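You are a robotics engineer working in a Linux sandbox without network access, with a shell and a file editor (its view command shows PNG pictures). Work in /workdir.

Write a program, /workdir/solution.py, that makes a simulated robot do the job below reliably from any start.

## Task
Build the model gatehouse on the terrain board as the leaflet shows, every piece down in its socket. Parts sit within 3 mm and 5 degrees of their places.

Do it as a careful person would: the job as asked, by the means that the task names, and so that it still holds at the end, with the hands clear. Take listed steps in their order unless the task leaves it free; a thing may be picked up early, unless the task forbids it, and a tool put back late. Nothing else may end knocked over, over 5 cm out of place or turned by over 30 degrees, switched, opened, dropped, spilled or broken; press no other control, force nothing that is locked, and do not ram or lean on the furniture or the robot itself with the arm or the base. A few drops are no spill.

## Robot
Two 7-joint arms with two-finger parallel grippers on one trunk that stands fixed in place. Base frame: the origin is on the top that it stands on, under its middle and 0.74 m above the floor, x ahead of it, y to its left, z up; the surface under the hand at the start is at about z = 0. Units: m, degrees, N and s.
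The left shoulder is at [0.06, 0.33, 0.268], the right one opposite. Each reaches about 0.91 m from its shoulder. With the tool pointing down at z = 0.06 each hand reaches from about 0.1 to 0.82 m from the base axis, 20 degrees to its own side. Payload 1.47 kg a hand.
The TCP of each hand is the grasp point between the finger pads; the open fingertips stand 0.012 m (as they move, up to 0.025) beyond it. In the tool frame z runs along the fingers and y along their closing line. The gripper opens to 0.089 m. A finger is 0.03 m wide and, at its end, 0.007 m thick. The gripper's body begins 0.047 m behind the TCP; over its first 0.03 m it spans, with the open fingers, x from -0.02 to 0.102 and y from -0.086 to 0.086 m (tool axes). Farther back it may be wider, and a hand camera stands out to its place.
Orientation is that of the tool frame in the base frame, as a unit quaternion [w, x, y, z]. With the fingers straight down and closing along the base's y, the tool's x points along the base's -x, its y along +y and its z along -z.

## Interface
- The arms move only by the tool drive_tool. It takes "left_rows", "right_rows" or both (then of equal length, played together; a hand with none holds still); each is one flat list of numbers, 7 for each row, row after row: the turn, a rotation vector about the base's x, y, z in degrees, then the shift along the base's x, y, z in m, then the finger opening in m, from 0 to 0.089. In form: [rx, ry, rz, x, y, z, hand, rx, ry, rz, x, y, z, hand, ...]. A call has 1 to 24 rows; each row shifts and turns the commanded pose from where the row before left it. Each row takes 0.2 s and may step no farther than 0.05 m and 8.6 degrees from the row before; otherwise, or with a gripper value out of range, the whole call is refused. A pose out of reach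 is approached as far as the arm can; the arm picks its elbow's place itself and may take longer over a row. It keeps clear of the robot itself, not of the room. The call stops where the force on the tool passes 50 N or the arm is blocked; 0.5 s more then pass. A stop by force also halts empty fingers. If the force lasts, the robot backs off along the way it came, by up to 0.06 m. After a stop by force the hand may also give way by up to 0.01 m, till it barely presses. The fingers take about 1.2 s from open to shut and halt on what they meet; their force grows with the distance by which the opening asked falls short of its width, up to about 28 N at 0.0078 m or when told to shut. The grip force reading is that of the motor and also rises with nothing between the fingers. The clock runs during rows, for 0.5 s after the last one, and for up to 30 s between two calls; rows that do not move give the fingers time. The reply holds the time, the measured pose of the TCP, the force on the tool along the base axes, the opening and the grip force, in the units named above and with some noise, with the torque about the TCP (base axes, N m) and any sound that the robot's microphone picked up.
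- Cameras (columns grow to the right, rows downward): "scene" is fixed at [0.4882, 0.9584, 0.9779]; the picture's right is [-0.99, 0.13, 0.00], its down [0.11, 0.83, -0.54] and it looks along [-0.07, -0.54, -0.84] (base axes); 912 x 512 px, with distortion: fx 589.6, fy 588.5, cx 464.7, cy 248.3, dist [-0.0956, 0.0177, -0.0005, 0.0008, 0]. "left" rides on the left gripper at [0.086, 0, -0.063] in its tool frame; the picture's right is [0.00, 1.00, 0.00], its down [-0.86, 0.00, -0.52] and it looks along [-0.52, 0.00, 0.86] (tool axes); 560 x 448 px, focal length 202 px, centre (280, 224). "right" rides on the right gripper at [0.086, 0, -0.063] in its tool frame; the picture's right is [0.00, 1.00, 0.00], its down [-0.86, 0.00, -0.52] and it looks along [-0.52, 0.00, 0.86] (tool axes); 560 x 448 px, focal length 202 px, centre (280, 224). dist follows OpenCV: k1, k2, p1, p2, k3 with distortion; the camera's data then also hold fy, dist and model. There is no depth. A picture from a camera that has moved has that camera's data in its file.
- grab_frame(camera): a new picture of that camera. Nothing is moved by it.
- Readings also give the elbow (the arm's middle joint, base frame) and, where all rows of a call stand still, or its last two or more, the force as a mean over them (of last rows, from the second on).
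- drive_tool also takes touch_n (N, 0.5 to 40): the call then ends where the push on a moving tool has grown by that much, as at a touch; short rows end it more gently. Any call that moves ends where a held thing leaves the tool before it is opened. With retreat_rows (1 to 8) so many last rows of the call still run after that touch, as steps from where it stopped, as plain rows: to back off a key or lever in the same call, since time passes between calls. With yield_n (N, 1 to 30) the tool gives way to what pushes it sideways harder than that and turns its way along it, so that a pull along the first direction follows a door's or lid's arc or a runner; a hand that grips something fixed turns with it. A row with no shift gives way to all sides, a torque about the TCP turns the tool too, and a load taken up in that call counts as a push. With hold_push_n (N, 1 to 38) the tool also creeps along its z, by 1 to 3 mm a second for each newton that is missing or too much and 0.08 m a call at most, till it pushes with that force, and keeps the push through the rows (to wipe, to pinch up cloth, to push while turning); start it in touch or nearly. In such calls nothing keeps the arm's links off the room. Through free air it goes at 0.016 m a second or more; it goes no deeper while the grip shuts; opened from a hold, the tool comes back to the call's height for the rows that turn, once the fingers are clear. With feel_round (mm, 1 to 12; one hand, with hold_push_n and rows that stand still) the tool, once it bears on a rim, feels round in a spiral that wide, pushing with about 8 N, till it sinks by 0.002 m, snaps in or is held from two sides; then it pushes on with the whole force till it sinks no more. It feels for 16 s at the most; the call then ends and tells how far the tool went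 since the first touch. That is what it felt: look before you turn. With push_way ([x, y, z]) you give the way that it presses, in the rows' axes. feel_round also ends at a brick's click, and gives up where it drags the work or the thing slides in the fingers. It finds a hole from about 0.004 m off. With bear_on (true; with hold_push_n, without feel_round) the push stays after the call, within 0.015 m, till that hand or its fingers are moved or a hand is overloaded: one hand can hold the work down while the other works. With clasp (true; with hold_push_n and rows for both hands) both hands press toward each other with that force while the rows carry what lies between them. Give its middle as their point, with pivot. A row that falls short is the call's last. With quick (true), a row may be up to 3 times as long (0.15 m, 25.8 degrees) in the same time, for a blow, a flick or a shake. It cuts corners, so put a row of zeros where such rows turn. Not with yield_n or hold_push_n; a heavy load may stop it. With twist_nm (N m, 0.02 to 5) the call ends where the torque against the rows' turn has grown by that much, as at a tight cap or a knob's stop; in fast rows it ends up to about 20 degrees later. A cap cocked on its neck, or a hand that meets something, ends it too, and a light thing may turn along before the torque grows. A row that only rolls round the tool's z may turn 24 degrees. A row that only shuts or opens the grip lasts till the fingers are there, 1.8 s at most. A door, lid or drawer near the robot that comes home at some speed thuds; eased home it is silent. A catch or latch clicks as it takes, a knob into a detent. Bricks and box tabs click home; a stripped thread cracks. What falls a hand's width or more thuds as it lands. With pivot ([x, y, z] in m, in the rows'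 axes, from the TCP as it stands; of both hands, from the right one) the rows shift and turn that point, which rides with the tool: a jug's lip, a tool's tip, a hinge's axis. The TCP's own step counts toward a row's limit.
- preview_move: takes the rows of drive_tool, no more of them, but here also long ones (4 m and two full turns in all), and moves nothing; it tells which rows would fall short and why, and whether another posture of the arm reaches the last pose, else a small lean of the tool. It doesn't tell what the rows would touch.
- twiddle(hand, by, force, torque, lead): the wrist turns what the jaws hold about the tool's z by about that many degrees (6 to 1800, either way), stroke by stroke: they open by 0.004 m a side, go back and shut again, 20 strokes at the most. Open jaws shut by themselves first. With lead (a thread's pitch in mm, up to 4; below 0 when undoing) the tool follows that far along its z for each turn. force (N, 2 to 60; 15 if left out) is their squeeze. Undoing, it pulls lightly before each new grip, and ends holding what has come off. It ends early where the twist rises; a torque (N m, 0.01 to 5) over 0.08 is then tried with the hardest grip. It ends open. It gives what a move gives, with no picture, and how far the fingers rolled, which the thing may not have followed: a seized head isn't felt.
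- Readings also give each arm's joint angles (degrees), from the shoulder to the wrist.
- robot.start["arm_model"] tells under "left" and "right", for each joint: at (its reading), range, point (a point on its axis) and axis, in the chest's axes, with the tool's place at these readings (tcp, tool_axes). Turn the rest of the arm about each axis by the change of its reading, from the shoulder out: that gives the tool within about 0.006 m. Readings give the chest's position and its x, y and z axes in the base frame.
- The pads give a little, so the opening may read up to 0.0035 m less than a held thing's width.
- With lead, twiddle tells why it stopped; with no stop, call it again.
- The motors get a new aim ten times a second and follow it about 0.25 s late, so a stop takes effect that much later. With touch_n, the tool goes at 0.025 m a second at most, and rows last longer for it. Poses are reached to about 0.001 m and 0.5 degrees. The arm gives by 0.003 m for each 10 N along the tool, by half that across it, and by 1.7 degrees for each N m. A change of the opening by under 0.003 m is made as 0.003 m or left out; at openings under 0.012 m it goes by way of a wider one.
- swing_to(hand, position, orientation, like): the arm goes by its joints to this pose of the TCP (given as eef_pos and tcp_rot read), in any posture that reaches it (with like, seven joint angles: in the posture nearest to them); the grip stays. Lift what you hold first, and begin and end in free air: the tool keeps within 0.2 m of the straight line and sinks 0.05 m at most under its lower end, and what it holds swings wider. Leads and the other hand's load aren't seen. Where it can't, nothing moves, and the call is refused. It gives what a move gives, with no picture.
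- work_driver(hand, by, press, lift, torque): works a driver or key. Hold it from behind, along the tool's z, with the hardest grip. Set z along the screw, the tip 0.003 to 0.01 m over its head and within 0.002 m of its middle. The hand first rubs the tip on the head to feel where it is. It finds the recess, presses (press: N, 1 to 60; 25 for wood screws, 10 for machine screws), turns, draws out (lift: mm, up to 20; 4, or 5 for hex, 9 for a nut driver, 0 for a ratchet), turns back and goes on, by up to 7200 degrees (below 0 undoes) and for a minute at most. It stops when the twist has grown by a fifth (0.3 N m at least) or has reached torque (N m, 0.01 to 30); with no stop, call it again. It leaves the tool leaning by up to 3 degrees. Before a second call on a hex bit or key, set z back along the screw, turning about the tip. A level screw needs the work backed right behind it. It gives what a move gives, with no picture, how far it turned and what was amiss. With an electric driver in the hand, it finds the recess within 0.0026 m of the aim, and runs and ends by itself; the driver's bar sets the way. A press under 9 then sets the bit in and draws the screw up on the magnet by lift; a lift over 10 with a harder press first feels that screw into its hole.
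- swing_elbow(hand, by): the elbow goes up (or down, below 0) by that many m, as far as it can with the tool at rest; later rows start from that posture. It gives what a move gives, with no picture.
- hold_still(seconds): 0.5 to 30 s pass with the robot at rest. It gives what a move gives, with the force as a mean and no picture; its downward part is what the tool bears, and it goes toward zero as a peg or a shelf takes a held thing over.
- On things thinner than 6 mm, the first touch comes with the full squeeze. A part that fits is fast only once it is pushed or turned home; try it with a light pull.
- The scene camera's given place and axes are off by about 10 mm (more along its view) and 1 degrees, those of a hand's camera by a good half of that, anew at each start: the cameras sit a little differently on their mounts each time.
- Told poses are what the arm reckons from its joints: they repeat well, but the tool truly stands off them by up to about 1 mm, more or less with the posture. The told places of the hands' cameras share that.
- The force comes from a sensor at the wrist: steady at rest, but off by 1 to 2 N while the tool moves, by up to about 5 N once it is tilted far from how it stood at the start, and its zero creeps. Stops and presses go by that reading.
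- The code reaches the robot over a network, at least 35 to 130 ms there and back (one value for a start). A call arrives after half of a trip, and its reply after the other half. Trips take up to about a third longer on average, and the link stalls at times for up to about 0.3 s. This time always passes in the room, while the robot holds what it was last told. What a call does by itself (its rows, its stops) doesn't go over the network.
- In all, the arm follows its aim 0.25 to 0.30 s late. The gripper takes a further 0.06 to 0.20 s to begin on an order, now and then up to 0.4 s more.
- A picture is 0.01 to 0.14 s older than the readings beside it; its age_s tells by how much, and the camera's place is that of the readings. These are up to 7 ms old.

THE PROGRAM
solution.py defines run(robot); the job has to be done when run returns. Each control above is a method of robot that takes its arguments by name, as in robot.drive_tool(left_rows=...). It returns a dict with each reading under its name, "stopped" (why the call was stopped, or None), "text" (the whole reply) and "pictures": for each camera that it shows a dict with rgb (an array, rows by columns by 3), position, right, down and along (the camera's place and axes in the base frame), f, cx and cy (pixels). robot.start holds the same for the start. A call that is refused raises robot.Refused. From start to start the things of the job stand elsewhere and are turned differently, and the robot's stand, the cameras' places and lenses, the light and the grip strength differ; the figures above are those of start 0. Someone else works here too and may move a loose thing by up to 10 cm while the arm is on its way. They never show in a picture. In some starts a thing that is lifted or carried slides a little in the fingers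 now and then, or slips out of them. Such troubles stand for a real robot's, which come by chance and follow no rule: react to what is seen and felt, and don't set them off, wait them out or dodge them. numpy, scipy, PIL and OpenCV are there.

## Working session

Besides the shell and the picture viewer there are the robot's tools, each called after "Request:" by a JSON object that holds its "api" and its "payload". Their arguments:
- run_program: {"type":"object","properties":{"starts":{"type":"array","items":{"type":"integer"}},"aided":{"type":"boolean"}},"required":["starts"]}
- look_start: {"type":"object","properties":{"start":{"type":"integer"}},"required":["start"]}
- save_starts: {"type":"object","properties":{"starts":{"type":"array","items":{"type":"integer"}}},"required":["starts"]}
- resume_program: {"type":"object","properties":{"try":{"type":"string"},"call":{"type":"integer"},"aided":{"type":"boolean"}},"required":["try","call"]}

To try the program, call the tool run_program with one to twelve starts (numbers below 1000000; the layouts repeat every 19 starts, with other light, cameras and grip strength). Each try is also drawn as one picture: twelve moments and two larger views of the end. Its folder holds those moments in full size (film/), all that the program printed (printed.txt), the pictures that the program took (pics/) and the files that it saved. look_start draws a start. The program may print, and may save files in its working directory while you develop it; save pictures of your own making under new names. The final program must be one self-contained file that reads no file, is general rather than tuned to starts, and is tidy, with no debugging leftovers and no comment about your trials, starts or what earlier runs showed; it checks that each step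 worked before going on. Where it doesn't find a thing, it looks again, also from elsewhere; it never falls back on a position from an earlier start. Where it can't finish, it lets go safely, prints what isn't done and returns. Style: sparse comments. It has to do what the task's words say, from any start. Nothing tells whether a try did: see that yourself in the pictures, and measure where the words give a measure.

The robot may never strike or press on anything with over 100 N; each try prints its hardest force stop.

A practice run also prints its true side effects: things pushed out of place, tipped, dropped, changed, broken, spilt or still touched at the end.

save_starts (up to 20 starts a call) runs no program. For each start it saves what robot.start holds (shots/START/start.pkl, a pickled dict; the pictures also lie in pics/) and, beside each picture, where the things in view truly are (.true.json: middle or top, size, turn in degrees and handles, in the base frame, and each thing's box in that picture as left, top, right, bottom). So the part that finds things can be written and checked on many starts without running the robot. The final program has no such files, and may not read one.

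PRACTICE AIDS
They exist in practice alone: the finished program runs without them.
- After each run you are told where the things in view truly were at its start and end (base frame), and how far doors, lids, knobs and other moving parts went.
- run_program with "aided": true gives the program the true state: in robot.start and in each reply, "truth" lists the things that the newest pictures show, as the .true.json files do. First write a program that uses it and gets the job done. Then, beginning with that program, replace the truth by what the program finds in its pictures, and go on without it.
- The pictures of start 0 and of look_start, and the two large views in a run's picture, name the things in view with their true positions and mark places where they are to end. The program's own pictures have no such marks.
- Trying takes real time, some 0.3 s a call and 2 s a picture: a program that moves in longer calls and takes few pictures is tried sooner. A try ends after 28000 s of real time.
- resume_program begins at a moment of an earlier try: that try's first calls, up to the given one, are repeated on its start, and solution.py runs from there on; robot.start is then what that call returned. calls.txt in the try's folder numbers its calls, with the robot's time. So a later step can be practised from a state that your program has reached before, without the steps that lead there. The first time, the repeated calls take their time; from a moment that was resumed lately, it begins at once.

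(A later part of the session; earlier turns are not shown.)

```bash
cd /workdir && sed -n 1,330p src/f_survey.py
```

```text
# ---------------------------------------------------------------- finding things

AIM = unit(np.array([-0.28, 0, 0.96]))
CELL = 0.01
TABLE = grid(np.arange(-0.8, 1.4, CELL), np.arange(-1.3, 1.3, CELL))
LEAFLET_HEIGHT, LOOSE_HEIGHT = 0.275, 0.09
DOUBTFUL, SURE, LIKELIER = 0.45, 0.58, 0.05
RADII = (0.05, 0.14, 0.25, 0.45, 0.8)
REST_PLACES = [(0.3, 0, 0.17), (0.3, 0, 0.07), (0.3, 0, 0.3), (0.37, 0, 0.1)]  # From the shoulder, the best first.


def layer(height):
    """The table and all up to that height over it, with room left for the shoulders."""
    boxes = box(4, 4, -0.5, min(height, 0.15), None)
    if height > 0.15:
        boxes += pierced(box(4, 4, 0, height, None), [(0.34, 0.34, *SHOULDER[hand][:2]) for hand in HANDS])
    return Solid.boxes(*(np.array([b[k:k + 3] for b in boxes]) for k in (0, 3)))


def find_board(views):
    cells = TABLE + BOARD_TOP * MM * UP
    green = ndimage.uniform_filter(on_plane(views, cells, lambda view: view.like('green'), reach=2)[0], 23)
    for cell in peaks(green, 25, 0.08, 3):
        for view in best_views(views, cells[cell], count=3):
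            T = search(BOARD, spun(np.eye(4), TABLE[cell], step=4 * DEG), patch(0.056, 0.007), [view])[0][1]
            board = settle(Thing(BOARD, T), [view], (), (0.7, 0.7, 4, 8, 8, 8))
            if min(evidence(board, [view])) > 0.45:
                return Thing(BOARD, raised(level(board.T), -board.T[2, 3]))


def find_leaflet(views, board):
    """It stands somewhere behind the board and faces it."""
    starts = [board.T @ pose((x, 0.36, 0), rot(2, yaw * DEG)) @ LEAFLET_LEAN
              for x in (-0.15, 0, 0.15) for yaw in range(-30, 31, 3)]
    points = apply(board.T @ pose((0, 0.36, 0)) @ LEAFLET_LEAN, LEAFLET.inner * [1.4, 1, 1])
    views = sorted(views, key=lambda view: -view.shows(points).mean())[:4]
    T = search(LEAFLET, starts, patch(0.09, 0.009), views)[0][1]
    leaflet = settle(Thing(LEAFLET, T), views, (), (0, 0, 4, 10, 10, 0), (8, 5, 3, 2))
    return leaflet if evidence(leaflet, views)[1] > 0.45 else None


def find_top(views, things):
    """The table's top: the rectangle that holds the most wood, as a pose and its half sides."""
    wood, weight = on_plane(views, TABLE, lambda view: view.like('wood'), things, reach=1.5)
    worth = np.where(weight > 0, np.where(wood > 0.7, 1, -0.6), -0.05)
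    steps = np.arange(-1.5, 1.5, CELL)
    middle, best = TABLE[worth > 0].mean(0), (-np.inf,)
    for T in pose(middle, rot(2, np.arange(90) * DEG)):
        cells = (apply(T, grid(steps, steps)) - TABLE[0, 0]) / CELL
        turned = ndimage.map_coordinates(worth, (cells[..., 0], cells[..., 1]), order=0, cval=-1)
        spans = [(len(steps) // 2 - 30, len(steps) // 2 + 30)] * 2
        for axis in (0, 1) * 2:
            run = np.r_[0, np.moveaxis(turned, axis, 0)[:, slice(*spans[1 - axis])].sum(1).cumsum()]
            end = np.argmax(run - np.minimum.accumulate(run))
            spans[axis] = np.argmin(run[:end + 1]), end
        if run[end] - run[spans[1][0]] > best[0]:
            ends = steps[0] + (np.array(spans) - 0.5) * CELL
            best = run[end] - run[spans[1][0]], T @ pose((*ends.mean(1), 0)), np.ptp(ends, axis=1) / 2
    return best[1:]


def sighting(view, board):
    """The view, some points of the board and the pixels at which they show."""
    if view.shows(apply(board.T, BOARD.inner)).mean() < 0.5 or length(view.T[:3, 3] - board.middle) > 0.55:
        return None
    starts = [board.T]
    if view.camera.slack > MM:
        starts = [raised(board.T, z * MM) @ pose(R=rot(2, a * DEG)) for a in (-3, 0, 3) for z in (-14, -7, 0, 7, 14)]
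        starts = [T for _, T in search(BOARD, starts, patch(0.04, 0.004), [view])[:3]]
    fits = [settle(Thing(BOARD, T), [view], (), (2, 2, 3, 10, 10, 10), (8, 5, 3, 2, 1.5, 1.5)) for T in starts]
    seen = max(fits, key=lambda fit: evidence(fit, [view])[0])
    if evidence(seen, [view])[0] > 0.68:
        points = visible_edges(view, seen, limit=150)[0]
        return view, apply(inverse(seen.T), points), view.project(points)


def calibrate(sightings, board):
    """Finds how each hand camera sits on its mount, and the board with it."""
    cameras = list(dict.fromkeys(view.camera for view, *_ in sightings))
    spread = np.r_[np.array([0.1, 0.1, 5, 20, 20, 1]), np.tile([1, 1, 1, 8, 8, 8], len(cameras))]
    spread *= np.tile([DEG] * 3 + [MM] * 3, len(cameras) + 1)

    def misfit(x):
        T, *fixes = map(twist, (x * spread).reshape(-1, 6))
        for camera, fix in zip(cameras, fixes):
            camera.fix = fix
        return np.hstack([x] + [(view.project(apply(board.T @ T, p)) - uv).ravel() / 2 for view, p, uv in sightings])

    x = least_squares(misfit, np.zeros(len(spread)), loss='soft_l1').x
    misfit(x)
    for camera in cameras:
        camera.slack = MM
    return Thing(BOARD, board.T @ twist((x * spread)[:6]))


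def merit(thing, views, others):
    edge, colour = evidence(thing, views, others)
    return edge * np.sqrt(colour)


def heat_map(views, ground, cells, measure, heights, things):
    heat = np.zeros(cells.shape)
    heat[cells] = on_plane(views, ground[cells] + np.outer(heights, UP)[:, None], measure, things, reach=0.6)[0].mean(0)
    return heat


def guesses(shape, rests, views, ground, cells, things, count):
    """Where on these cells of the ground a thing of this shape may rest, each with its merit."""
    height = 2 * min(apply(rest, shape.middle)[2] for rest in rests)
    heat = heat_map(views, ground, cells, lambda view: view.clutter * LIKENESS[shape.body_colours].max(0)[view.codes],
                    np.multiply([0.2, 0.5, 0.8], height), things)
    offsets = patch(max(0.024, 0.5 * shape.size[:2].max()), 0.003)
    for cell in peaks(ndimage.gaussian_filter(heat, shape.size[:2].min() / CELL / 4), 5, 0.12, count):
        near = best_views(views, ground[cell] + height / 2 * UP, things, 3)
        for rest in rests if near else ():
            starts = spun(rest, ground[cell], 2 * np.pi / (len(shape.turns) if abs(rest[2, 2]) > 0.99 else 1))
            for _, T in search(shape, starts, offsets, near)[:2]:
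                fit = settle(Thing(shape, T), near, things)
                yield merit(fit, near, things), fit


def tumbled(guess, views, things):
    """Poses near a guess, at any height and slant, each with its merit."""
    shape, middle, random = guess.shape, pose(guess.shape.middle), np.random.default_rng(0)
    starts = pose(guess.middle, Rotation.random(2000 // len(shape.turns), random).as_matrix()) @ inverse(middle)
    found = search(shape, starts, cube(0.016, 0.008), views)
    for keep, angle, step in ((40, 7 * DEG, 0.004), (15, 3 * DEG, 0.002)):
        wobbles = middle @ pose(R=Rotation.from_rotvec(random.normal(0, angle, (12, 3))).as_matrix()) @ inverse(middle)
        found = search(shape, np.vstack([T @ wobbles for _, T in found[:keep]]), cube(2 * step, step), views)
    for _, T in search(shape, [guess.T], cube(0.012, 0.002), views) + found[:30:3]:
        fit = settle(settle(Thing(shape, T), views, things, (8, 8, 8, 5, 5, 5)), views, things, (4, 4, 4, 3, 3, 3))
        worth = merit(fit, views, things)
        yield worth, fit
        if flat := laid_down(fit):
            flat = settle(flat, views, things)
            yield max(merit(flat, views, things), worth * (fit.middle[2] < flat.middle[2])) + LIKELIER, flat


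def right_way_round(thing, views, things):
    """Turned over in its place, a thing can look much alike; gives the pose that fits best."""
    shape, middle = thing.shape, pose(thing.shape.middle)
    starts = thing.T @ middle @ pose(R=[np.eye(3), *(rot(axis, np.pi) for axis in range(3))]) @ inverse(middle)
    fits = [settle(Thing(shape, T), views, things) for _, T in search(shape, starts, patch(0.015, 0.0015), views)]
    return max([thing, *(fit for fit in fits if can_rest(fit, things))], key=lambda fit: merit(fit, views, things))


def laid_down(thing):
    """The thing flat on the table or on the board, if it nearly lies so."""
    shape, pivot = thing.shape, pose(thing.middle)
    up = max((thing.T[:3, :3] @ (rest @ turn)[2, :3] for rest in shape.rests for turn in shape.turns), key=lambda up: up[2])
    T = pivot @ pose(R=Rotation.align_vectors([UP], [up])[0].as_matrix()) @ inverse(pivot) @ thing.T
    sink = min(apply(T, shape.corners)[:, 2].min() - [0, BOARD_TOP * MM], key=abs)
    if up[2] > np.cos(6 * DEG) and abs(sink) < 3.5 * MM:
        return Thing(shape, raised(T, -sink))


def clearance(thing, others):
    near = [other.shape.solid.at(other.T) for other in others if thing.bounds.gap(other.bounds) < 0.01]
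    return thing.shape.solid.at(thing.T).gap(Solid.join(near))[0] if near else 0.01


def overlaps(thing, others):
    return clearance(thing, others) < -4 * MM


def can_rest(thing, others):
    """Whether it touches the table or another thing without reaching into them."""
    return abs(min(apply(thing.T, thing.shape.corners)[:, 2].min(), clearance(thing, others))) < 3.5 * MM


def beside(things, distance):
    """The cells of the table that lie within a distance of the things."""
    near = np.zeros(TABLE.shape[:2], bool)
    for thing in things:
        near |= outside(apply(inverse(thing.T), TABLE + thing.middle[2] * UP) - thing.shape.middle, thing.shape.size / 2) < distance
    return near


def sort_out(wanted, views, cells, things):
    """The upright things of the wanted shapes that the views show."""
    wanted, found = list(wanted), []
    for floor in (0.55, 0.45, 0.4):
        options = [guess for shape in dict.fromkeys(wanted) for guess in guesses(
            shape, shape.rests[:1], views, TABLE, cells & ~beside(found, 0.008), things + found, 3 + 2 * wanted.count(shape))]
        for worth, thing in sorted(options, key=lambda guess: -guess[0]):
            if worth > floor and thing.shape in wanted and not overlaps(thing, things + found):
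                wanted.remove(thing.shape)
                found.append(thing)
    return found


class Table:
    """What is known of the table, and the looks that find it out."""

    def __init__(self, arms):
        self.arms, self.active, self.rests = arms, None, {}
        self.views = [arms.view(hand, arms.robot.start['pictures'].get(hand)) for hand in HANDS]
        self.board = self.leaflet = self.top = self.half_sides = None
        self.loose, self.lost, self.placed, self.walls, self.unknown, self.bad_tools = [], [], {}, [], [], []
        self.unseen_height = 0

    def things(self, but=()):
        return [t for t in (self.board, self.leaflet, *self.placed.values(), *self.loose) if t and t not in but]

    def room(self, but=(), unseen_height=None):
        """All but the arms. What has not just been seen may stand anywhere, up to some height."""
        solids = [layer(self.unseen_height if unseen_height is None else unseen_height), MAST, *self.walls, *self.unknown]
        solids += [thing.bounds for thing in self.things(but)]
        return Solid.join(solids + [LEAFLET_STAND.at(self.leaflet.T)] if self.leaflet else solids)

    def hides(self, point, eyes, but=(), skip=0.008):
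        """For each eye, whether a thing stands between it and the point."""
        ways = unit(eyes - point)[:, None] * np.arange(skip, 0.14, 0.008)[:, None]
        return Solid(pose(point + ways), 0.0).gap(Solid.join([thing.bounds for thing in self.things(but)]), 0.002) < 0

    def other_arm(self, hand):
        """The other arm once it has made way, with the berth that the robot gives it."""
        other = OTHER[hand]
        body = self.arms.body(other, self.rests.get(other) if self.active == other else None)
        return body.grown(np.where(body.frames[0, :, 2, 3] > 0.24, OTHER_BERTH, OWN_BERTH))

    def world(self, hand):
        return self.room() + self.other_arm(hand)

    def find_walls(self, doubt):
        """Shuts off all beyond the top, except at the front where one would sit, and the shelf's height at the back."""
        self.top, self.half_sides = find_top(self.views, [self.leaflet] if self.leaflet else [])
        self.walls = []
        for k in range(4):
            side = self.top @ pose(R=rot(2, k * np.pi / 2))
            shoulders = apply(inverse(side), np.array(list(SHOULDER.values())))[:, 0].max() + 0.148
            edge = side @ pose((max(self.half_sides[k % 2] - doubt, shoulders), 0, 0))
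            backward = side[:3, 0] @ self.board.T[:3, 1] if self.board else 0
            if backward > -0.7:
                self.walls.append(Solid.boxes((0, -3, -2), (1, 3, 2)).at(edge))
            if backward > 0.7:
                self.walls.append(Solid.boxes((-1.5, -3, 0), (1.5, 3, 1)).at(edge @ pose((0, 0, 0.66), rot(1, 25 * DEG))))

    def choose_rests(self):
        """For each arm a posture in which it is out of the other one's way."""
        turns = pose(R=rot(2, np.arange(-165, 166, 15) * DEG))
        places = np.vstack([turns @ pose(place, rot(2, np.pi) @ TOOL_DOWN) for place in REST_PLACES])
        rank = np.arange(len(places)) // len(turns)
        for hand in HANDS:
            tools = pose(SHOULDER[hand]) @ places
            q, spots = np.array([min(postures(hand, T), key=strain) for T in tools]), tools[:, :3, 3] * [1, 1, 0]
            world = self.room() + STANDS[OTHER[hand]]
            away = np.minimum(length(spots - self.board.middle), length(spots - SHOULDER[OTHER[hand]] * [1, 1, 0]) - 0.25)
            worth = np.minimum(away, 0.55) - 0.06 * np.abs(q[:, 0]) - 0.025 * rank + 40 * self.arms.gaps(hand, q, world)
            for self.rests[hand] in q[np.argsort(-worth)]:
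                with suppress(Trouble):
                    self.arms.route(hand, self.rests[hand], world)
                    break

    def inset(self, points):
        """How far within the top's edge the points lie."""
        return -outside(apply(inverse(self.top), points)[..., :2], self.half_sides)

    def route(self, hand, q):
        """A clear way to a posture. What the hand holds stays over the table if it can."""
        arms, world = self.arms, self.world(hand)
        if arms.held[hand]:
            ends = self.inset(link_frames(hand, np.array([arms.joints(hand), q]))[-1][:, :3, 3])
            with suppress(Trouble):
                return arms.route(hand, q, world, lambda points: self.inset(points) > min(*ends, 0.13) - 0.01)
        return arms.route(hand, q, world)

    def make_way(self):
        hand = self.active
        if hand in self.rests:
            self.arms.go(hand, self.route(hand, self.rests[hand]))
        self.active = None

    def go(self, hand, q):
        if self.active != hand:
            self.make_way()
            self.active = hand
        self.arms.go(hand, self.route(hand, q))

    def look(self, point, distance, hands=HANDS, earlier=(), way=-UP):
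        """A view of the point, about along a way but unlike the earlier views; None if no hand gets there."""
        yaws, tilts = (a.ravel() for a in np.meshgrid(np.arange(0, 360, 30) * DEG, np.arange(-30, 61, 15) * DEG))
        R = rot(2, yaws) @ rot(1, tilts) @ TOOL_DOWN
        tools = pose(point - R @ (CAMERA + AIM * distance), R)
        cost = 2 * np.arccos(R @ AIM @ way) ** 2 + 0.5 * tilts ** 2
        if self.placed:
            cost += 1.5 * self.hides(point, point - R @ AIM, skip=0.045)
        for view in earlier:
            cost += 2 * np.exp(-(length(R @ AIM - unit(point - view.T[:3, 3])) / 0.3) ** 2)
            cost += 0.7 * np.maximum(R[:, :, 1] @ view.T[:3, 0], 0) ** 2
        sight = Solid.rod(CAMERA + AIM * 0.04, CAMERA + AIM * max(distance - 0.14, 0.05), 0.015).at(tools)
        options = []
        for hand in hands:
            world = self.world(hand)
            clear = (gripper(self.arms.opening(hand)).at(tools).gap(world) > MARGIN) & (sight.gap(world + STANDS[hand]) > 0)
            found = [np.zeros((0, 8))]
            for k in np.flatnonzero(clear):
                q = postures(hand, tools[k])
                total = cost[k] + strain(q) + 0.5 * length((q - self.arms.joints(hand)) * LEVERS) + 0.7 * (hand != self.active)
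                found.append(np.column_stack([total, q])[np.argsort(total)[:6:2]])
            found = np.vstack(found)
            options += [(row[0], hand, row[1:]) for row in found[self.arms.gaps(hand, found[:, 1:], world) > MARGIN]]
        for _, hand, q in sorted(options, key=lambda option: option[0])[:12:3]:
            try:
                self.go(hand, q)
            except Trouble:
                continue
            return self.picture(hand)

    def picture(self, hand):
        self.arms.pause()
        return self.arms.view(hand)

    def look_round(self, hand):
        arms = self.arms
        arms.drive(hand, raised(arms.tool(hand), max(0.37 - arms.tool(hand)[2, 3], 0.01)), step=0.03)
        q = arms.joints(hand)
        for turn in np.array([120, 0, -120]) * np.copysign(DEG, q[6]):
            try:
                arms.go(hand, self.route(hand, np.r_[q[:6], turn]))
                self.views.append(self.picture(hand))
            except Trouble:
                continue

    def take_bearings(self):
        for hand in HANDS:
            self.look_round(hand)
        self.unseen_height = LEAFLET_HEIGHT
        spots = list(grid(np.arange(0.3, 0.7, 0.3), np.arange(-0.6, 0.7, 0.3)).reshape(-1, 3))
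        while True:
```

```bash
cd /workdir && sed -n 331,560p src/f_survey.py; cat src/g_plan.py
```

```text
            self.board = self.board or find_board(self.views)
            self.leaflet = self.board and find_leaflet(self.views, self.board)
            self.find_walls(0.015)
            if self.leaflet or not spots:
                break
            self.views += filter(None, [self.look(spots.pop(), 0.45)])
        if not self.leaflet:
            raise Stuck('the board and its leaflet were not found')
        self.unseen_height = LOOSE_HEIGHT
        self.choose_rests()

    def sight_board(self, hand):
        sightings, earlier = [], []
        for distance in (0.26, 0.22, 0.26, 0.22, 0.3, 0.3):
            view = len(sightings) < 4 and self.look(self.board.middle, distance, [hand], earlier)
            if view:
                earlier.append(view)
                sightings += filter(None, [sighting(view, self.board)])
        self.views += earlier
        return sightings

    def cover(self, wanted, hands, views):
        """Adds views until the wanted cells are seen twice from near by."""
        cells, wanted, new = TABLE + 0.025 * UP, wanted.copy(), list(views)
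        times = np.zeros(wanted.shape)
        while True:
            for view in new:
                near = length(cells - view.T[:3, 3]) < 0.43
                times[near] += view.shows(cells[near], [self.leaflet, *self.placed.values()])
            lack = wanted * np.maximum(2 - times, 0)
            urge = ndimage.gaussian_filter(lack, 7) * ndimage.binary_opening(lack, np.ones((3, 3)))
            if not urge.any():
                return views
            point = TABLE[np.unravel_index(urge.argmax(), urge.shape)]
            wanted &= length(TABLE - point) > 0.06
            new = list(filter(None, [self.look(point, 0.28, hands, best_views(views, point, count=2))]))
            views += new

    def open_top(self, inset):
        """The cells of the table's top on which something loose can stand."""
        cells = self.inset(TABLE) > inset
        fixed = Solid.join([MAST, *STANDS.values(), self.board.bounds, self.leaflet.bounds, LEAFLET_STAND.at(self.leaflet.T)])
        cells[cells] = Solid(pose(TABLE[cells] + 0.02 * UP)[:, None], 0.0).gap(fixed, inset + MM) > inset
        return cells

    def survey(self):
        self.take_bearings()
        sightings, self.active = [], HANDS[1]
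        for hand in HANDS:
            sightings += self.sight_board(hand)
            self.board = calibrate(sightings, self.board)
            self.find_walls(0.005)
            own = length(TABLE - SHOULDER[hand]) <= length(TABLE - SHOULDER[OTHER[hand]])
            self.cover(own & self.open_top(0.025) & (length(TABLE - self.board.middle) < 0.48), [hand], self.views)
        self.board = calibrate(list(filter(None, (sighting(view, self.board) for view in self.views))), self.board)
        self.leaflet = find_leaflet(self.views, self.board) or self.leaflet
        self.find_walls(0.005)
        self.take_stock()
        self.views.clear()

    def take_stock(self):
        cells = self.open_top(0.015) & (length(TABLE - self.board.middle) < 0.6)
        missing = [step.shape for step in STEPS if step.shape is not PORTCULLIS] + [BLOCK]
        for _ in range(3):
            found = sort_out(missing, self.views, cells & ~beside(self.loose, 0.008), self.things())
            self.loose += found
            for thing in found:
                if self.confirm(thing):
                    missing.remove(thing.shape)
                else:
                    self.loose.remove(thing)
            self.note_unknown()
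            if not missing:
                break
            for solid in sorted(self.unknown, key=lambda solid: length(solid.frames[0, 0, :3, 3] - self.board.middle))[:3]:
                point = solid.frames[0, 0, :3, 3]
                self.views += filter(None, [self.look(point, 0.22, earlier=best_views(self.views, point, count=2))])
        for block in [thing for thing in self.loose if thing.shape is BLOCK]:
            self.loose.append(Thing(PORTCULLIS, block.T @ IN_BLOCK))
        self.note_unknown()

    def confirm(self, thing):
        """Looks closer at a thing unless the views leave no doubt."""
        others = self.things([thing])
        near = best_views(self.views, thing.middle, others, 3)
        if len(near) > 1 and length(near[1].T[:3, 3] - thing.middle) < 0.45 and merit(thing, near, others) > 0.53:
            return True
        view = self.look(thing.middle, 0.2, earlier=near[:1])
        self.views += filter(None, [view])
        return not view or self.sees(thing, view)

    def note_unknown(self):
        """Marks what else stands on the table."""
        cells = self.open_top(0.05) & ~beside(self.loose, 0.02)
        heat = heat_map(self.views, TABLE, cells, lambda view: view.clutter, [0.005, 0.02], self.things())
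        labels, count = ndimage.label(ndimage.binary_opening(heat > 0.7, np.ones((3, 3))))
        self.unknown = []
        for k in range(count):
            middle, sides, angle = cv2.minAreaRect(TABLE[labels == k + 1][:, :2].astype(np.float32))
            self.unknown.append(Solid(pose((*middle, 0.025), rot(2, angle * DEG))[None], np.r_[np.add(sides, 0.02), 0.05] / 2))

    def sees(self, thing, view, floor=0.45):
        """Whether the view shows the thing about where it was; if so, its place is brought up to date."""
        others, pivot = self.things([thing]), pose(thing.middle)
        starts = pivot @ pose(R=rot(2, np.arange(-8, 9, 4) * DEG)) @ inverse(pivot) @ thing.T
        fits = [settle(Thing(thing.shape, T), [view], others)
                for T in (thing.T, search(thing.shape, starts, patch(0.009, 0.0015), [view])[0][1])]
        worth = [merit(fit, [view], others) for fit in fits]
        best = int(worth[1] > worth[0] + 0.04)
        if worth[best] > floor:
            thing.T = fits[best].T
        return worth[best] > floor

    def lose(self, thing):
        self.loose.remove(thing)
        self.lost.append(thing)

    def recheck(self, view, but=()):
        """The loose things that should show in the view and do not; they count as lost."""
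        near = [thing for thing in self.loose if thing not in but and length(thing.middle - view.T[:3, 3]) < 0.3
                and share_seen(view, thing, self.things([thing])) > 0.8]
        gone = [thing for thing in near if not self.sees(thing, view, 0.3)]
        for thing in gone:
            self.lose(thing)
        return gone

    def check_round(self, piece, view):
        """Makes sure that the piece and its neighbours are still where they were."""
        gone = self.recheck(view, [piece])
        if not self.sees(piece, view, 0.4):
            self.lose(piece)
            gone.append(piece)
        if gone:
            raise Trouble(f'the {gone[-1].shape.name} is not where it was')

    def see_model(self, view, point, others=()):
        """Brings the model's place up to date and gives what remains of its offset in this view."""
        model, pivot = [self.board, *self.placed.values()], pose(point)
        motion = align(model, [view], [*self.loose, *others], pivot, (0.4, 0.4, 2, 4, 4, 1.5), (8, 5, 3, 2, 1.5))
        seen = motion @ pivot
        flat = raised(level(seen), point[2] - seen[2, 3]) @ inverse(pivot)
        moved = evidence(Thing(BOARD, motion @ self.board.T), [view], [*self.things([self.board]), *others])[0] < 0.38
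        if moved:
            flat = (find_board([view]) or self.board).T @ inverse(self.board.T)
        for thing in model:
            thing.T = flat @ thing.T
        if moved:
            raise Trouble('the board is not where it was')
        return motion @ inverse(flat)

    def tied(self, view, point):
        """The view, shifted so that it shows the model exactly at its known place."""
        view.told = inverse(self.see_model(view, point)) @ view.told
        return view

    def ground(self):
        return TABLE + beside([self.board], 0)[..., None] * BOARD_TOP * MM * UP

    def study(self, guess, views):
        """Looks at a guess from near by; gives the thing as it really lies, if it is there, and its merit."""
        shape, looks, near = guess.shape, [], []
        for _ in range(5):
            if len(near) < 3 and (view := self.look(guess.middle, 0.21, earlier=looks)):
                looks.append(view)
                self.recheck(view)
                near += [view] * int(share_seen(view, guess, self.things()) > 0.5)
        things = self.things()
        near += best_views(views, guess.middle, things, 3 - len(near))
        views += looks
        if len(near) < 2:
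            return 0, None
        cells = length(TABLE - guess.middle * [1, 1, 0]) < 0.05
        options = [(worth + LIKELIER, thing) for worth, thing in guesses(shape, shape.rests, near, self.ground(), cells, things, 1)
                   if can_rest(thing, things)]
        if max((worth for worth, _ in options), default=0) < 0.78:
            options += [(worth, thing) for worth, thing in tumbled(guess, near, things) if can_rest(thing, things)]
        worth, thing = max(options, key=lambda option: option[0], default=(0, None))
        return worth, thing and right_way_round(thing, near, things)

    def seek(self, lost, hints, radii):
        """Looks for a thing in widening circles round its last place, however it lies. A doubtful find is the last resort."""
        shape, distance, ground = lost.shape, length(TABLE - lost.middle * [1, 1, 0]), self.ground()
        top = (self.open_top(0) | beside([self.board], 0.01)) & ~beside(self.placed.values(), -0.005)
        views, hints, best = [], [lost, *(Thing(shape, T) for T in hints)], (DOUBTFUL, None)
        for radius in radii:
            known = len(views)
            for view in self.cover(top & (distance < radius) & ~beside(self.loose, -0.005), HANDS, views)[known:]:
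                self.recheck(view)
            things = self.things([self.board])
            cells = top & (distance < radius + 0.12) & ~beside(self.loose, -0.005)
            options = [option for option in guesses(shape, shape.rests, views, ground, cells, things, 6)
                       if not overlaps(option[1], things)]
            for hint in hints:
                if near := best_views(views, hint.middle, things, 3):
                    options += [option for option in tumbled(hint, near, things) if can_rest(option[1], self.things())]
            options = [(worth - self.doubt(guess, lost), guess) for worth, guess in options]
            for _ in range(2):
                worth, guess = max(options, key=lambda option: option[0], default=(0, None))
                if worth < 0.25:
                    break
                worth, thing = self.study(guess, views)
                best = max(best, (worth - self.doubt(guess, lost), thing), key=lambda option: option[0])
                if best[0] > SURE:
                    return best[1]
                options = [option for option in options if length(option[1].middle - guess.middle) > 0.03]
                hints = [hint for hint in hints if length(hint.middle - guess.middle) > 0.03]
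                top &= length(TABLE - guess.middle * [1, 1, 0]) > 0.02
        return best[1] if radii == RADII else None

    def doubt(self, find, lost):
        """A find has to fit all the better if it is far off, or where something else stood all along."""
        return 0.1 * (length((find.middle - lost.middle)[:2]) > 0.25) + 0.1 * bool(self.unknown_at(find.middle))

    def unknown_at(self, point):
        return [solid for solid in self.unknown if solid.gap(Solid(pose([point]), 0.0)) < 0]

    def regain(self, lost, thing):
        self.unknown = [solid for solid in self.unknown if solid not in self.unknown_at(thing.middle)]
        self.lost.remove(lost)
        self.loose.append(thing)


# ---------------------------------------------------------------- choosing how to take a piece

PAD = grid(np.arange(-16.5, 17, 3) * MM, np.arange(-46.5, 2, 3) * MM)[..., :2]
LEEWAY, RELEASE, TOUCHING = 0.018, 0.008, 0.0015


Grasps = namedtuple('Grasps', 'tools widths depths costs kinds')
Reach = namedtuple('Reach', 'cost empty laden')
Move = namedtuple('Move', 'cost hand source take target leave')


@lru_cache(None)
def grasps(shape):
    """All ways to pinch a shape, once for each of its turns. A depth tells how far the hand has to back out."""
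    lo, hi = (shape.solid.frames[0, :, :3, 3] + sign * shape.solid.halves for sign in (-1, 1))
    cells = grid(*[np.arange(-150, 151) * MM] * 2)[:, :, None, :2] + 0.1 * MM
    firm = (np.abs(PAD[..., 0]) < 0.014) & (PAD[..., 1] < -MM) & (PAD[..., 1] > -0.03)
    found = []
    for axis in range(4 // len(shape.turns)):
        plane = [1 - axis, 2]
        widths = (((cells > lo[:, plane]) & (cells < hi[:, plane])).all(-1) * 2 * hi[:, axis]).max(-1)
        step = min(0.004, shape.size[1 - axis] / 3)
        span = round((shape.size[1 - axis] / 2 + 0.012) / step)
        tips = grid(np.arange(-span, span + 1) * step, np.arange(-0.0185, shape.size[2] + 0.02, 0.004))[..., :2].reshape(-1, 2)
        for pitch in np.arange(0, 360, 15) * DEG:
            R = rot(2, (1 - axis) * np.pi / 2) @ rot(1, pitch) @ TOOL_DOWN
            points = tips[:, None, None] + PAD @ R[plane][:, [0, 2]].T
            met = widths[tuple(np.moveaxis(np.round(points / MM).astype(int) + 150, -1, 0))]
            width = met.max((1, 2))
            touch = firm & (met > width[:, None, None] - 0.5 * MM)
            k = np.flatnonzero((width > 0) & (touch.sum((1, 2)) >= 3))
            width, touch, points, count = width[k], touch[k], points[k], touch[k].sum((1, 2))
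            centre = (points * touch[..., None]).sum((1, 2)) / count[:, None]
            spread = (length(points - centre[:, None, None]) * touch).sum((1, 2)) / count
            lever = length((centre - shape.balance[plane]) * [1, 0.3])
            tip = tips[k] @ np.eye(3)[plane]
            tools = pose(tip - np.outer(tip_reach(width), R[:, 2]), R)
            depth = tip @ R[:, 2] - (shape.corners @ R[:, 2]).min()
            overlap = (touch * -PAD[..., 1]).max((1, 2))
            cost = ((0.004 + 0.3 * lever) / spread + 6 / count + 0.003 / overlap + 3 * depth
                    + 8 * np.maximum(width - 0.06, 0) + 2 * (width < 0.008))
            good = (gripper(width + RELEASE).at(tools).gap(shape.solid, 0.004) > 0.003) & (cost < (5 if step == 0.004 else 10))
            # A slim piece that the camera sees end on can tilt unnoticed.
            sides, eye = shape.size[plane], unit((tools @ np.r_[CAMERA, 1])[:, plane] - shape.middle[plane])
            cost += 1.5 * np.maximum(1 - 2 * np.abs(eye[:, sides.argmin()]), 0) * (sides.min() < sides.max() / 3)
            found.append([a[good] for a in (tools, width, depth + 0.008, cost, np.full(len(k), len(found)))])
    tools, widths, depths, costs, kinds = (np.concatenate(a) for a in zip(*found))
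    return Grasps(np.vstack(shape.turns[:, None] @ tools), *(np.tile(a, len(shape.turns)) for a in (widths, depths, costs)),
                  np.hstack([kinds + turn * len(found) for turn in range(len(shape.turns))]))


def rise(solid, world):
    """How far a solid has to go up to be well clear."""
    heights = np.arange(0.01, 0.25, 0.01)
    return heights[np.argmax(np.r_[solid.at(pose(np.outer(heights, UP))).gap(world)[:-1], 1] > MARGIN + 0.002)]


class Station:
    """A place at which a piece is taken or left, and the grasps that have room there."""

    def __init__(self, table, piece, but, play, ways=None):
        self.table, self.piece, self.grasps = table, piece, ways or grasps(piece.shape)
        self.room, self.aloft = table.room(but, -TOUCHING), table.room(but)
        self.tools = piece.T @ self.grasps.tools
        self.openings = np.minimum(self.grasps.widths + play, WIDE_OPEN)
        self.slant = 2.5 * (1 + self.tools[:, 2, 2])
        k = np.flatnonzero(self.slant < 2.6)
        k = k[fingers(self.grasps.widths[k]).at(self.tools[k]).gap(self.room, 0.003) > 0.002]
        gap = gripper(self.openings[k]).at(self.tools[k]).gap(self.room + COLUMNS, 0.008)
        self.costs = np.full(len(self.tools), np.inf)
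        self.costs[k] = np.where(gap > 0.002, self.slant[k] + 1.5 * (1 - gap / 0.008) ** 2, np.inf)
        k = np.flatnonzero(np.isfinite(self.costs))
        eyes = (self.tools[k] @ np.r_[CAMERA, 1])[:, :3]
        for point in apply(piece.T, piece.shape.inner[:8]) + 0.012 * UP:
            self.costs[k] += 0.25 * table.hides(point, eyes, but)
        for tool in table.bad_tools:
            self.costs += 2 * ((length((self.tools - tool)[:, :3, 3]) < 0.03) & (length(turn_between(self.tools, tool)) < 20 * DEG))
        self.reach = lru_cache(None)(self.reach)

    def reach(self, hand, k):
        """The best way for an arm to get there with this grasp: its postures aloft, empty and laden."""
        tool, q = self.tools[k], postures(hand, self.tools[k])
        if not len(q):
            return None
        empty, laden = gripper(self.openings[k]), gripper(self.grasps.widths[k]).at(tool) + self.piece.bounds
        away, lift = backed(tool, self.grasps.depths[k]), rise(laden, self.aloft)
        ways = ([tool, backed(tool, self.grasps.depths[k] / 2), away,
                 raised(away, rise(empty.at(away), self.aloft + self.piece.bounds))],
                [raised(tool, share * lift) for share in (0.33, 0.67, 1)])
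        if empty.at(np.vstack(ways)).gap(self.room).min() < 0.002:
            return None
        q, other = q[np.argsort(strain(q))[:24:2]], self.table.other_arm(hand)
        cost, ends = np.zeros(len(q)), [q] * 2
        for n, way in enumerate(ways):
            for T in way:
                ends[n], arrived = follow(hand, ends[n], T)
                frames = link_frames(hand, ends[n])
                solid = empty.at(frames[-1])
                gap = np.minimum(arm_gap(hand, frames, solid, self.room + other), solid.gap(other))
                tight = 2 * (1 - gap / 0.03) ** 2 + 2000 * np.maximum(0.009 - gap, 0)
                cost = np.maximum(cost, np.where(arrived & (gap > 0.003), strain(ends[n]) + tight, np.inf))
                if cost.min() == np.inf:
                    return None
        return Reach(cost.min(), *(end[cost.argmin()] for end in ends))

    def in_reach(self):
        return any(self.reach(hand, k) for k in np.argsort(self.costs)[:np.isfinite(self.costs).sum()] for hand in HANDS)


def best_move(source, target, variants=1):
    """The best way to carry a piece from one station to another, if there is any."""
    ways, options, best = source.grasps, [], None
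    count = len(ways.tools)
    for shift in range(0, count, count // len(source.piece.shape.turns)):
        cost = ways.costs + source.costs + np.roll(target.costs, -shift)
        order = np.argsort(cost)[:np.isfinite(cost).sum()]
        for kind in np.unique(ways.kinds[order]):
            options += [(cost[k], k, (k + shift) % count) for k in order[ways.kinds[order] == kind][:variants]]
    for (cost, take, leave), hand in itertools.product(sorted(options), HANDS):
        if best and cost + 0.3 > best.cost:
            break
        if len(postures(hand, source.tools[take])) and (end := target.reach(hand, leave)) and (start := source.reach(hand, take)):
            cost += 0.5 * (start.cost + end.cost) + 0.3 * length((start.laden - end.laden) * LEVERS)
            cost += 0.3 * (hand != source.table.active)
            if not best or cost < best.cost:
                best = Move(cost, hand, source, take, target, leave)
    return best


def free_stations(table, piece):
    """Places on the table at which a piece can be left for a while, the roomiest and handiest first."""
    shape, cells = piece.shape, table.open_top(0.06) & (length(TABLE - table.board.middle) < 0.47)
    room = np.zeros(cells.shape)
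    room[cells] = Solid(pose(TABLE[cells] + 0.02 * UP)[:, None], 0.0).gap(table.room([piece], -1), 0.11)
    awkward = np.abs(np.array([length(TABLE - SHOULDER[hand]) for hand in HANDS]) - 0.53)
    worth = 1 + room - 0.2 * awkward.min(0) - 0.1 * awkward.max(0) - 0.05 * length(TABLE - piece.middle)
    spots = peaks(worth * (room > shape.radius + 0.01), 15, 0, 6)
    for rest, spot in itertools.product(shape.rests, spots):
        for T in spun(rest, TABLE[spot], 2 * np.pi / (len(shape.turns) if abs(rest[2, 2]) > 0.99 else 1), 45 * DEG):
            yield Station(table, Thing(shape, T), [piece], RELEASE)


def ledges(table, piece):
    """Places at which a flat piece juts out over the board's edge, so that a slanted hand can take it."""
    shape = piece.shape
    for rest in shape.rests:
        if 2 * apply(rest, shape.middle)[2] < 0.015:
            jutting = pose((0.02 - shape.size[2] / 2, 0, BOARD_TOP * MM), rot(2, -np.arctan2(rest[1, 2], rest[0, 2]))) @ rest
            for x, y, angle in ((-125, -65, 180), (125, -65, 0), (-75, -105, 270), (75, -105, 270)):
                thing = Thing(shape, table.board.T @ pose((x * MM, y * MM, 0), rot(2, angle * DEG)) @ jutting)
                if clearance(thing, table.things([piece, table.board])) > 0.005:
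                    yield Station(table, thing, [piece], RELEASE)


def detour(source, goal):
    """A move to a place on the table from which the piece gets to its goal, or at least to some new place."""
    table, piece, whole, half = source.table, source.piece, [], []
    if goal and not goal.in_reach():
        raise Trouble(f'no hand gets to the socket of the {goal.piece.shape.name}')
    if not source.in_reach():
        return None
    for station in itertools.chain(ledges(table, piece) if goal else (), free_stations(table, piece)):
        if move := best_move(source, station):
            if onward := best_move(station, goal, 4) if goal else move:
                whole.append(move._replace(cost=move.cost + onward.cost))
            half.append(move._replace(cost=move.cost + 100 + 5 * table.arms.random.random()))
            if len(whole) > 3:
                break
    return min(whole + half, key=lambda move: move.cost, default=None)


def presses(piece):
    """Ways to set the shut fingers on a piece's top, in the form of grasps."""
    spots = visible_faces(piece.middle + UP, piece)[0][:16]
    yaws, tilts = (a.ravel() for a in np.meshgrid(np.arange(0, 360, 30) * DEG, np.arange(-30, 31, 15) * DEG))
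    tips = pose(R=rot(2, yaws) @ rot(1, tilts) @ TOOL_DOWN) @ pose(np.outer(np.sign(tilts), [0.015, 0, 0]) - tip_reach(0) * UP)
    costs = np.repeat(40 * length(spots - piece.middle - 0.03 * UP), len(tips))
    return Grasps(inverse(piece.T) @ np.vstack(pose(spots)[:, None] @ tips), 0 * costs, 0 * costs + 0.025, costs, None)


def drag(table, piece):
    """A move that slides a piece, which cannot be taken where it lies, some way into the open."""
    ways, shape, others = presses(piece), piece.shape, table.things([piece])
    source, targets = Station(table, piece, [piece], 0, ways), []
    for way in rot(2, np.arange(0, 360, 22.5) * DEG)[:, :, 0]:
        path = [Thing(shape, pose(step * way + 2 * MM * UP) @ piece.T) for step in np.arange(0, 0.051, 0.01)]
        gaps = [clearance(thing, others) for thing in path]
        if min(gaps) > min(gaps[0], MM) - MM and table.inset(path[-1].middle) > min(table.inset(piece.middle), 0.06):
            end = Thing(shape, raised(path[-1].T, -2 * MM))
            handy = np.exp(-Station(table, end, [piece], RELEASE).costs).sum() + 1
            targets.append((np.log(handy) + table.arms.random.random(), end))
    for _, end in sorted(targets, key=lambda target: -target[0]):
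        target = Station(table, end, [piece], 0, ways)
        costs = ways.costs + source.costs + target.costs
        for k, hand in itertools.product(np.argsort(costs)[:min(np.isfinite(costs).sum(), 60)], HANDS):
            if source.reach(hand, k) and target.reach(hand, k):
                return Move(costs[k], hand, source, k, target, k)
```

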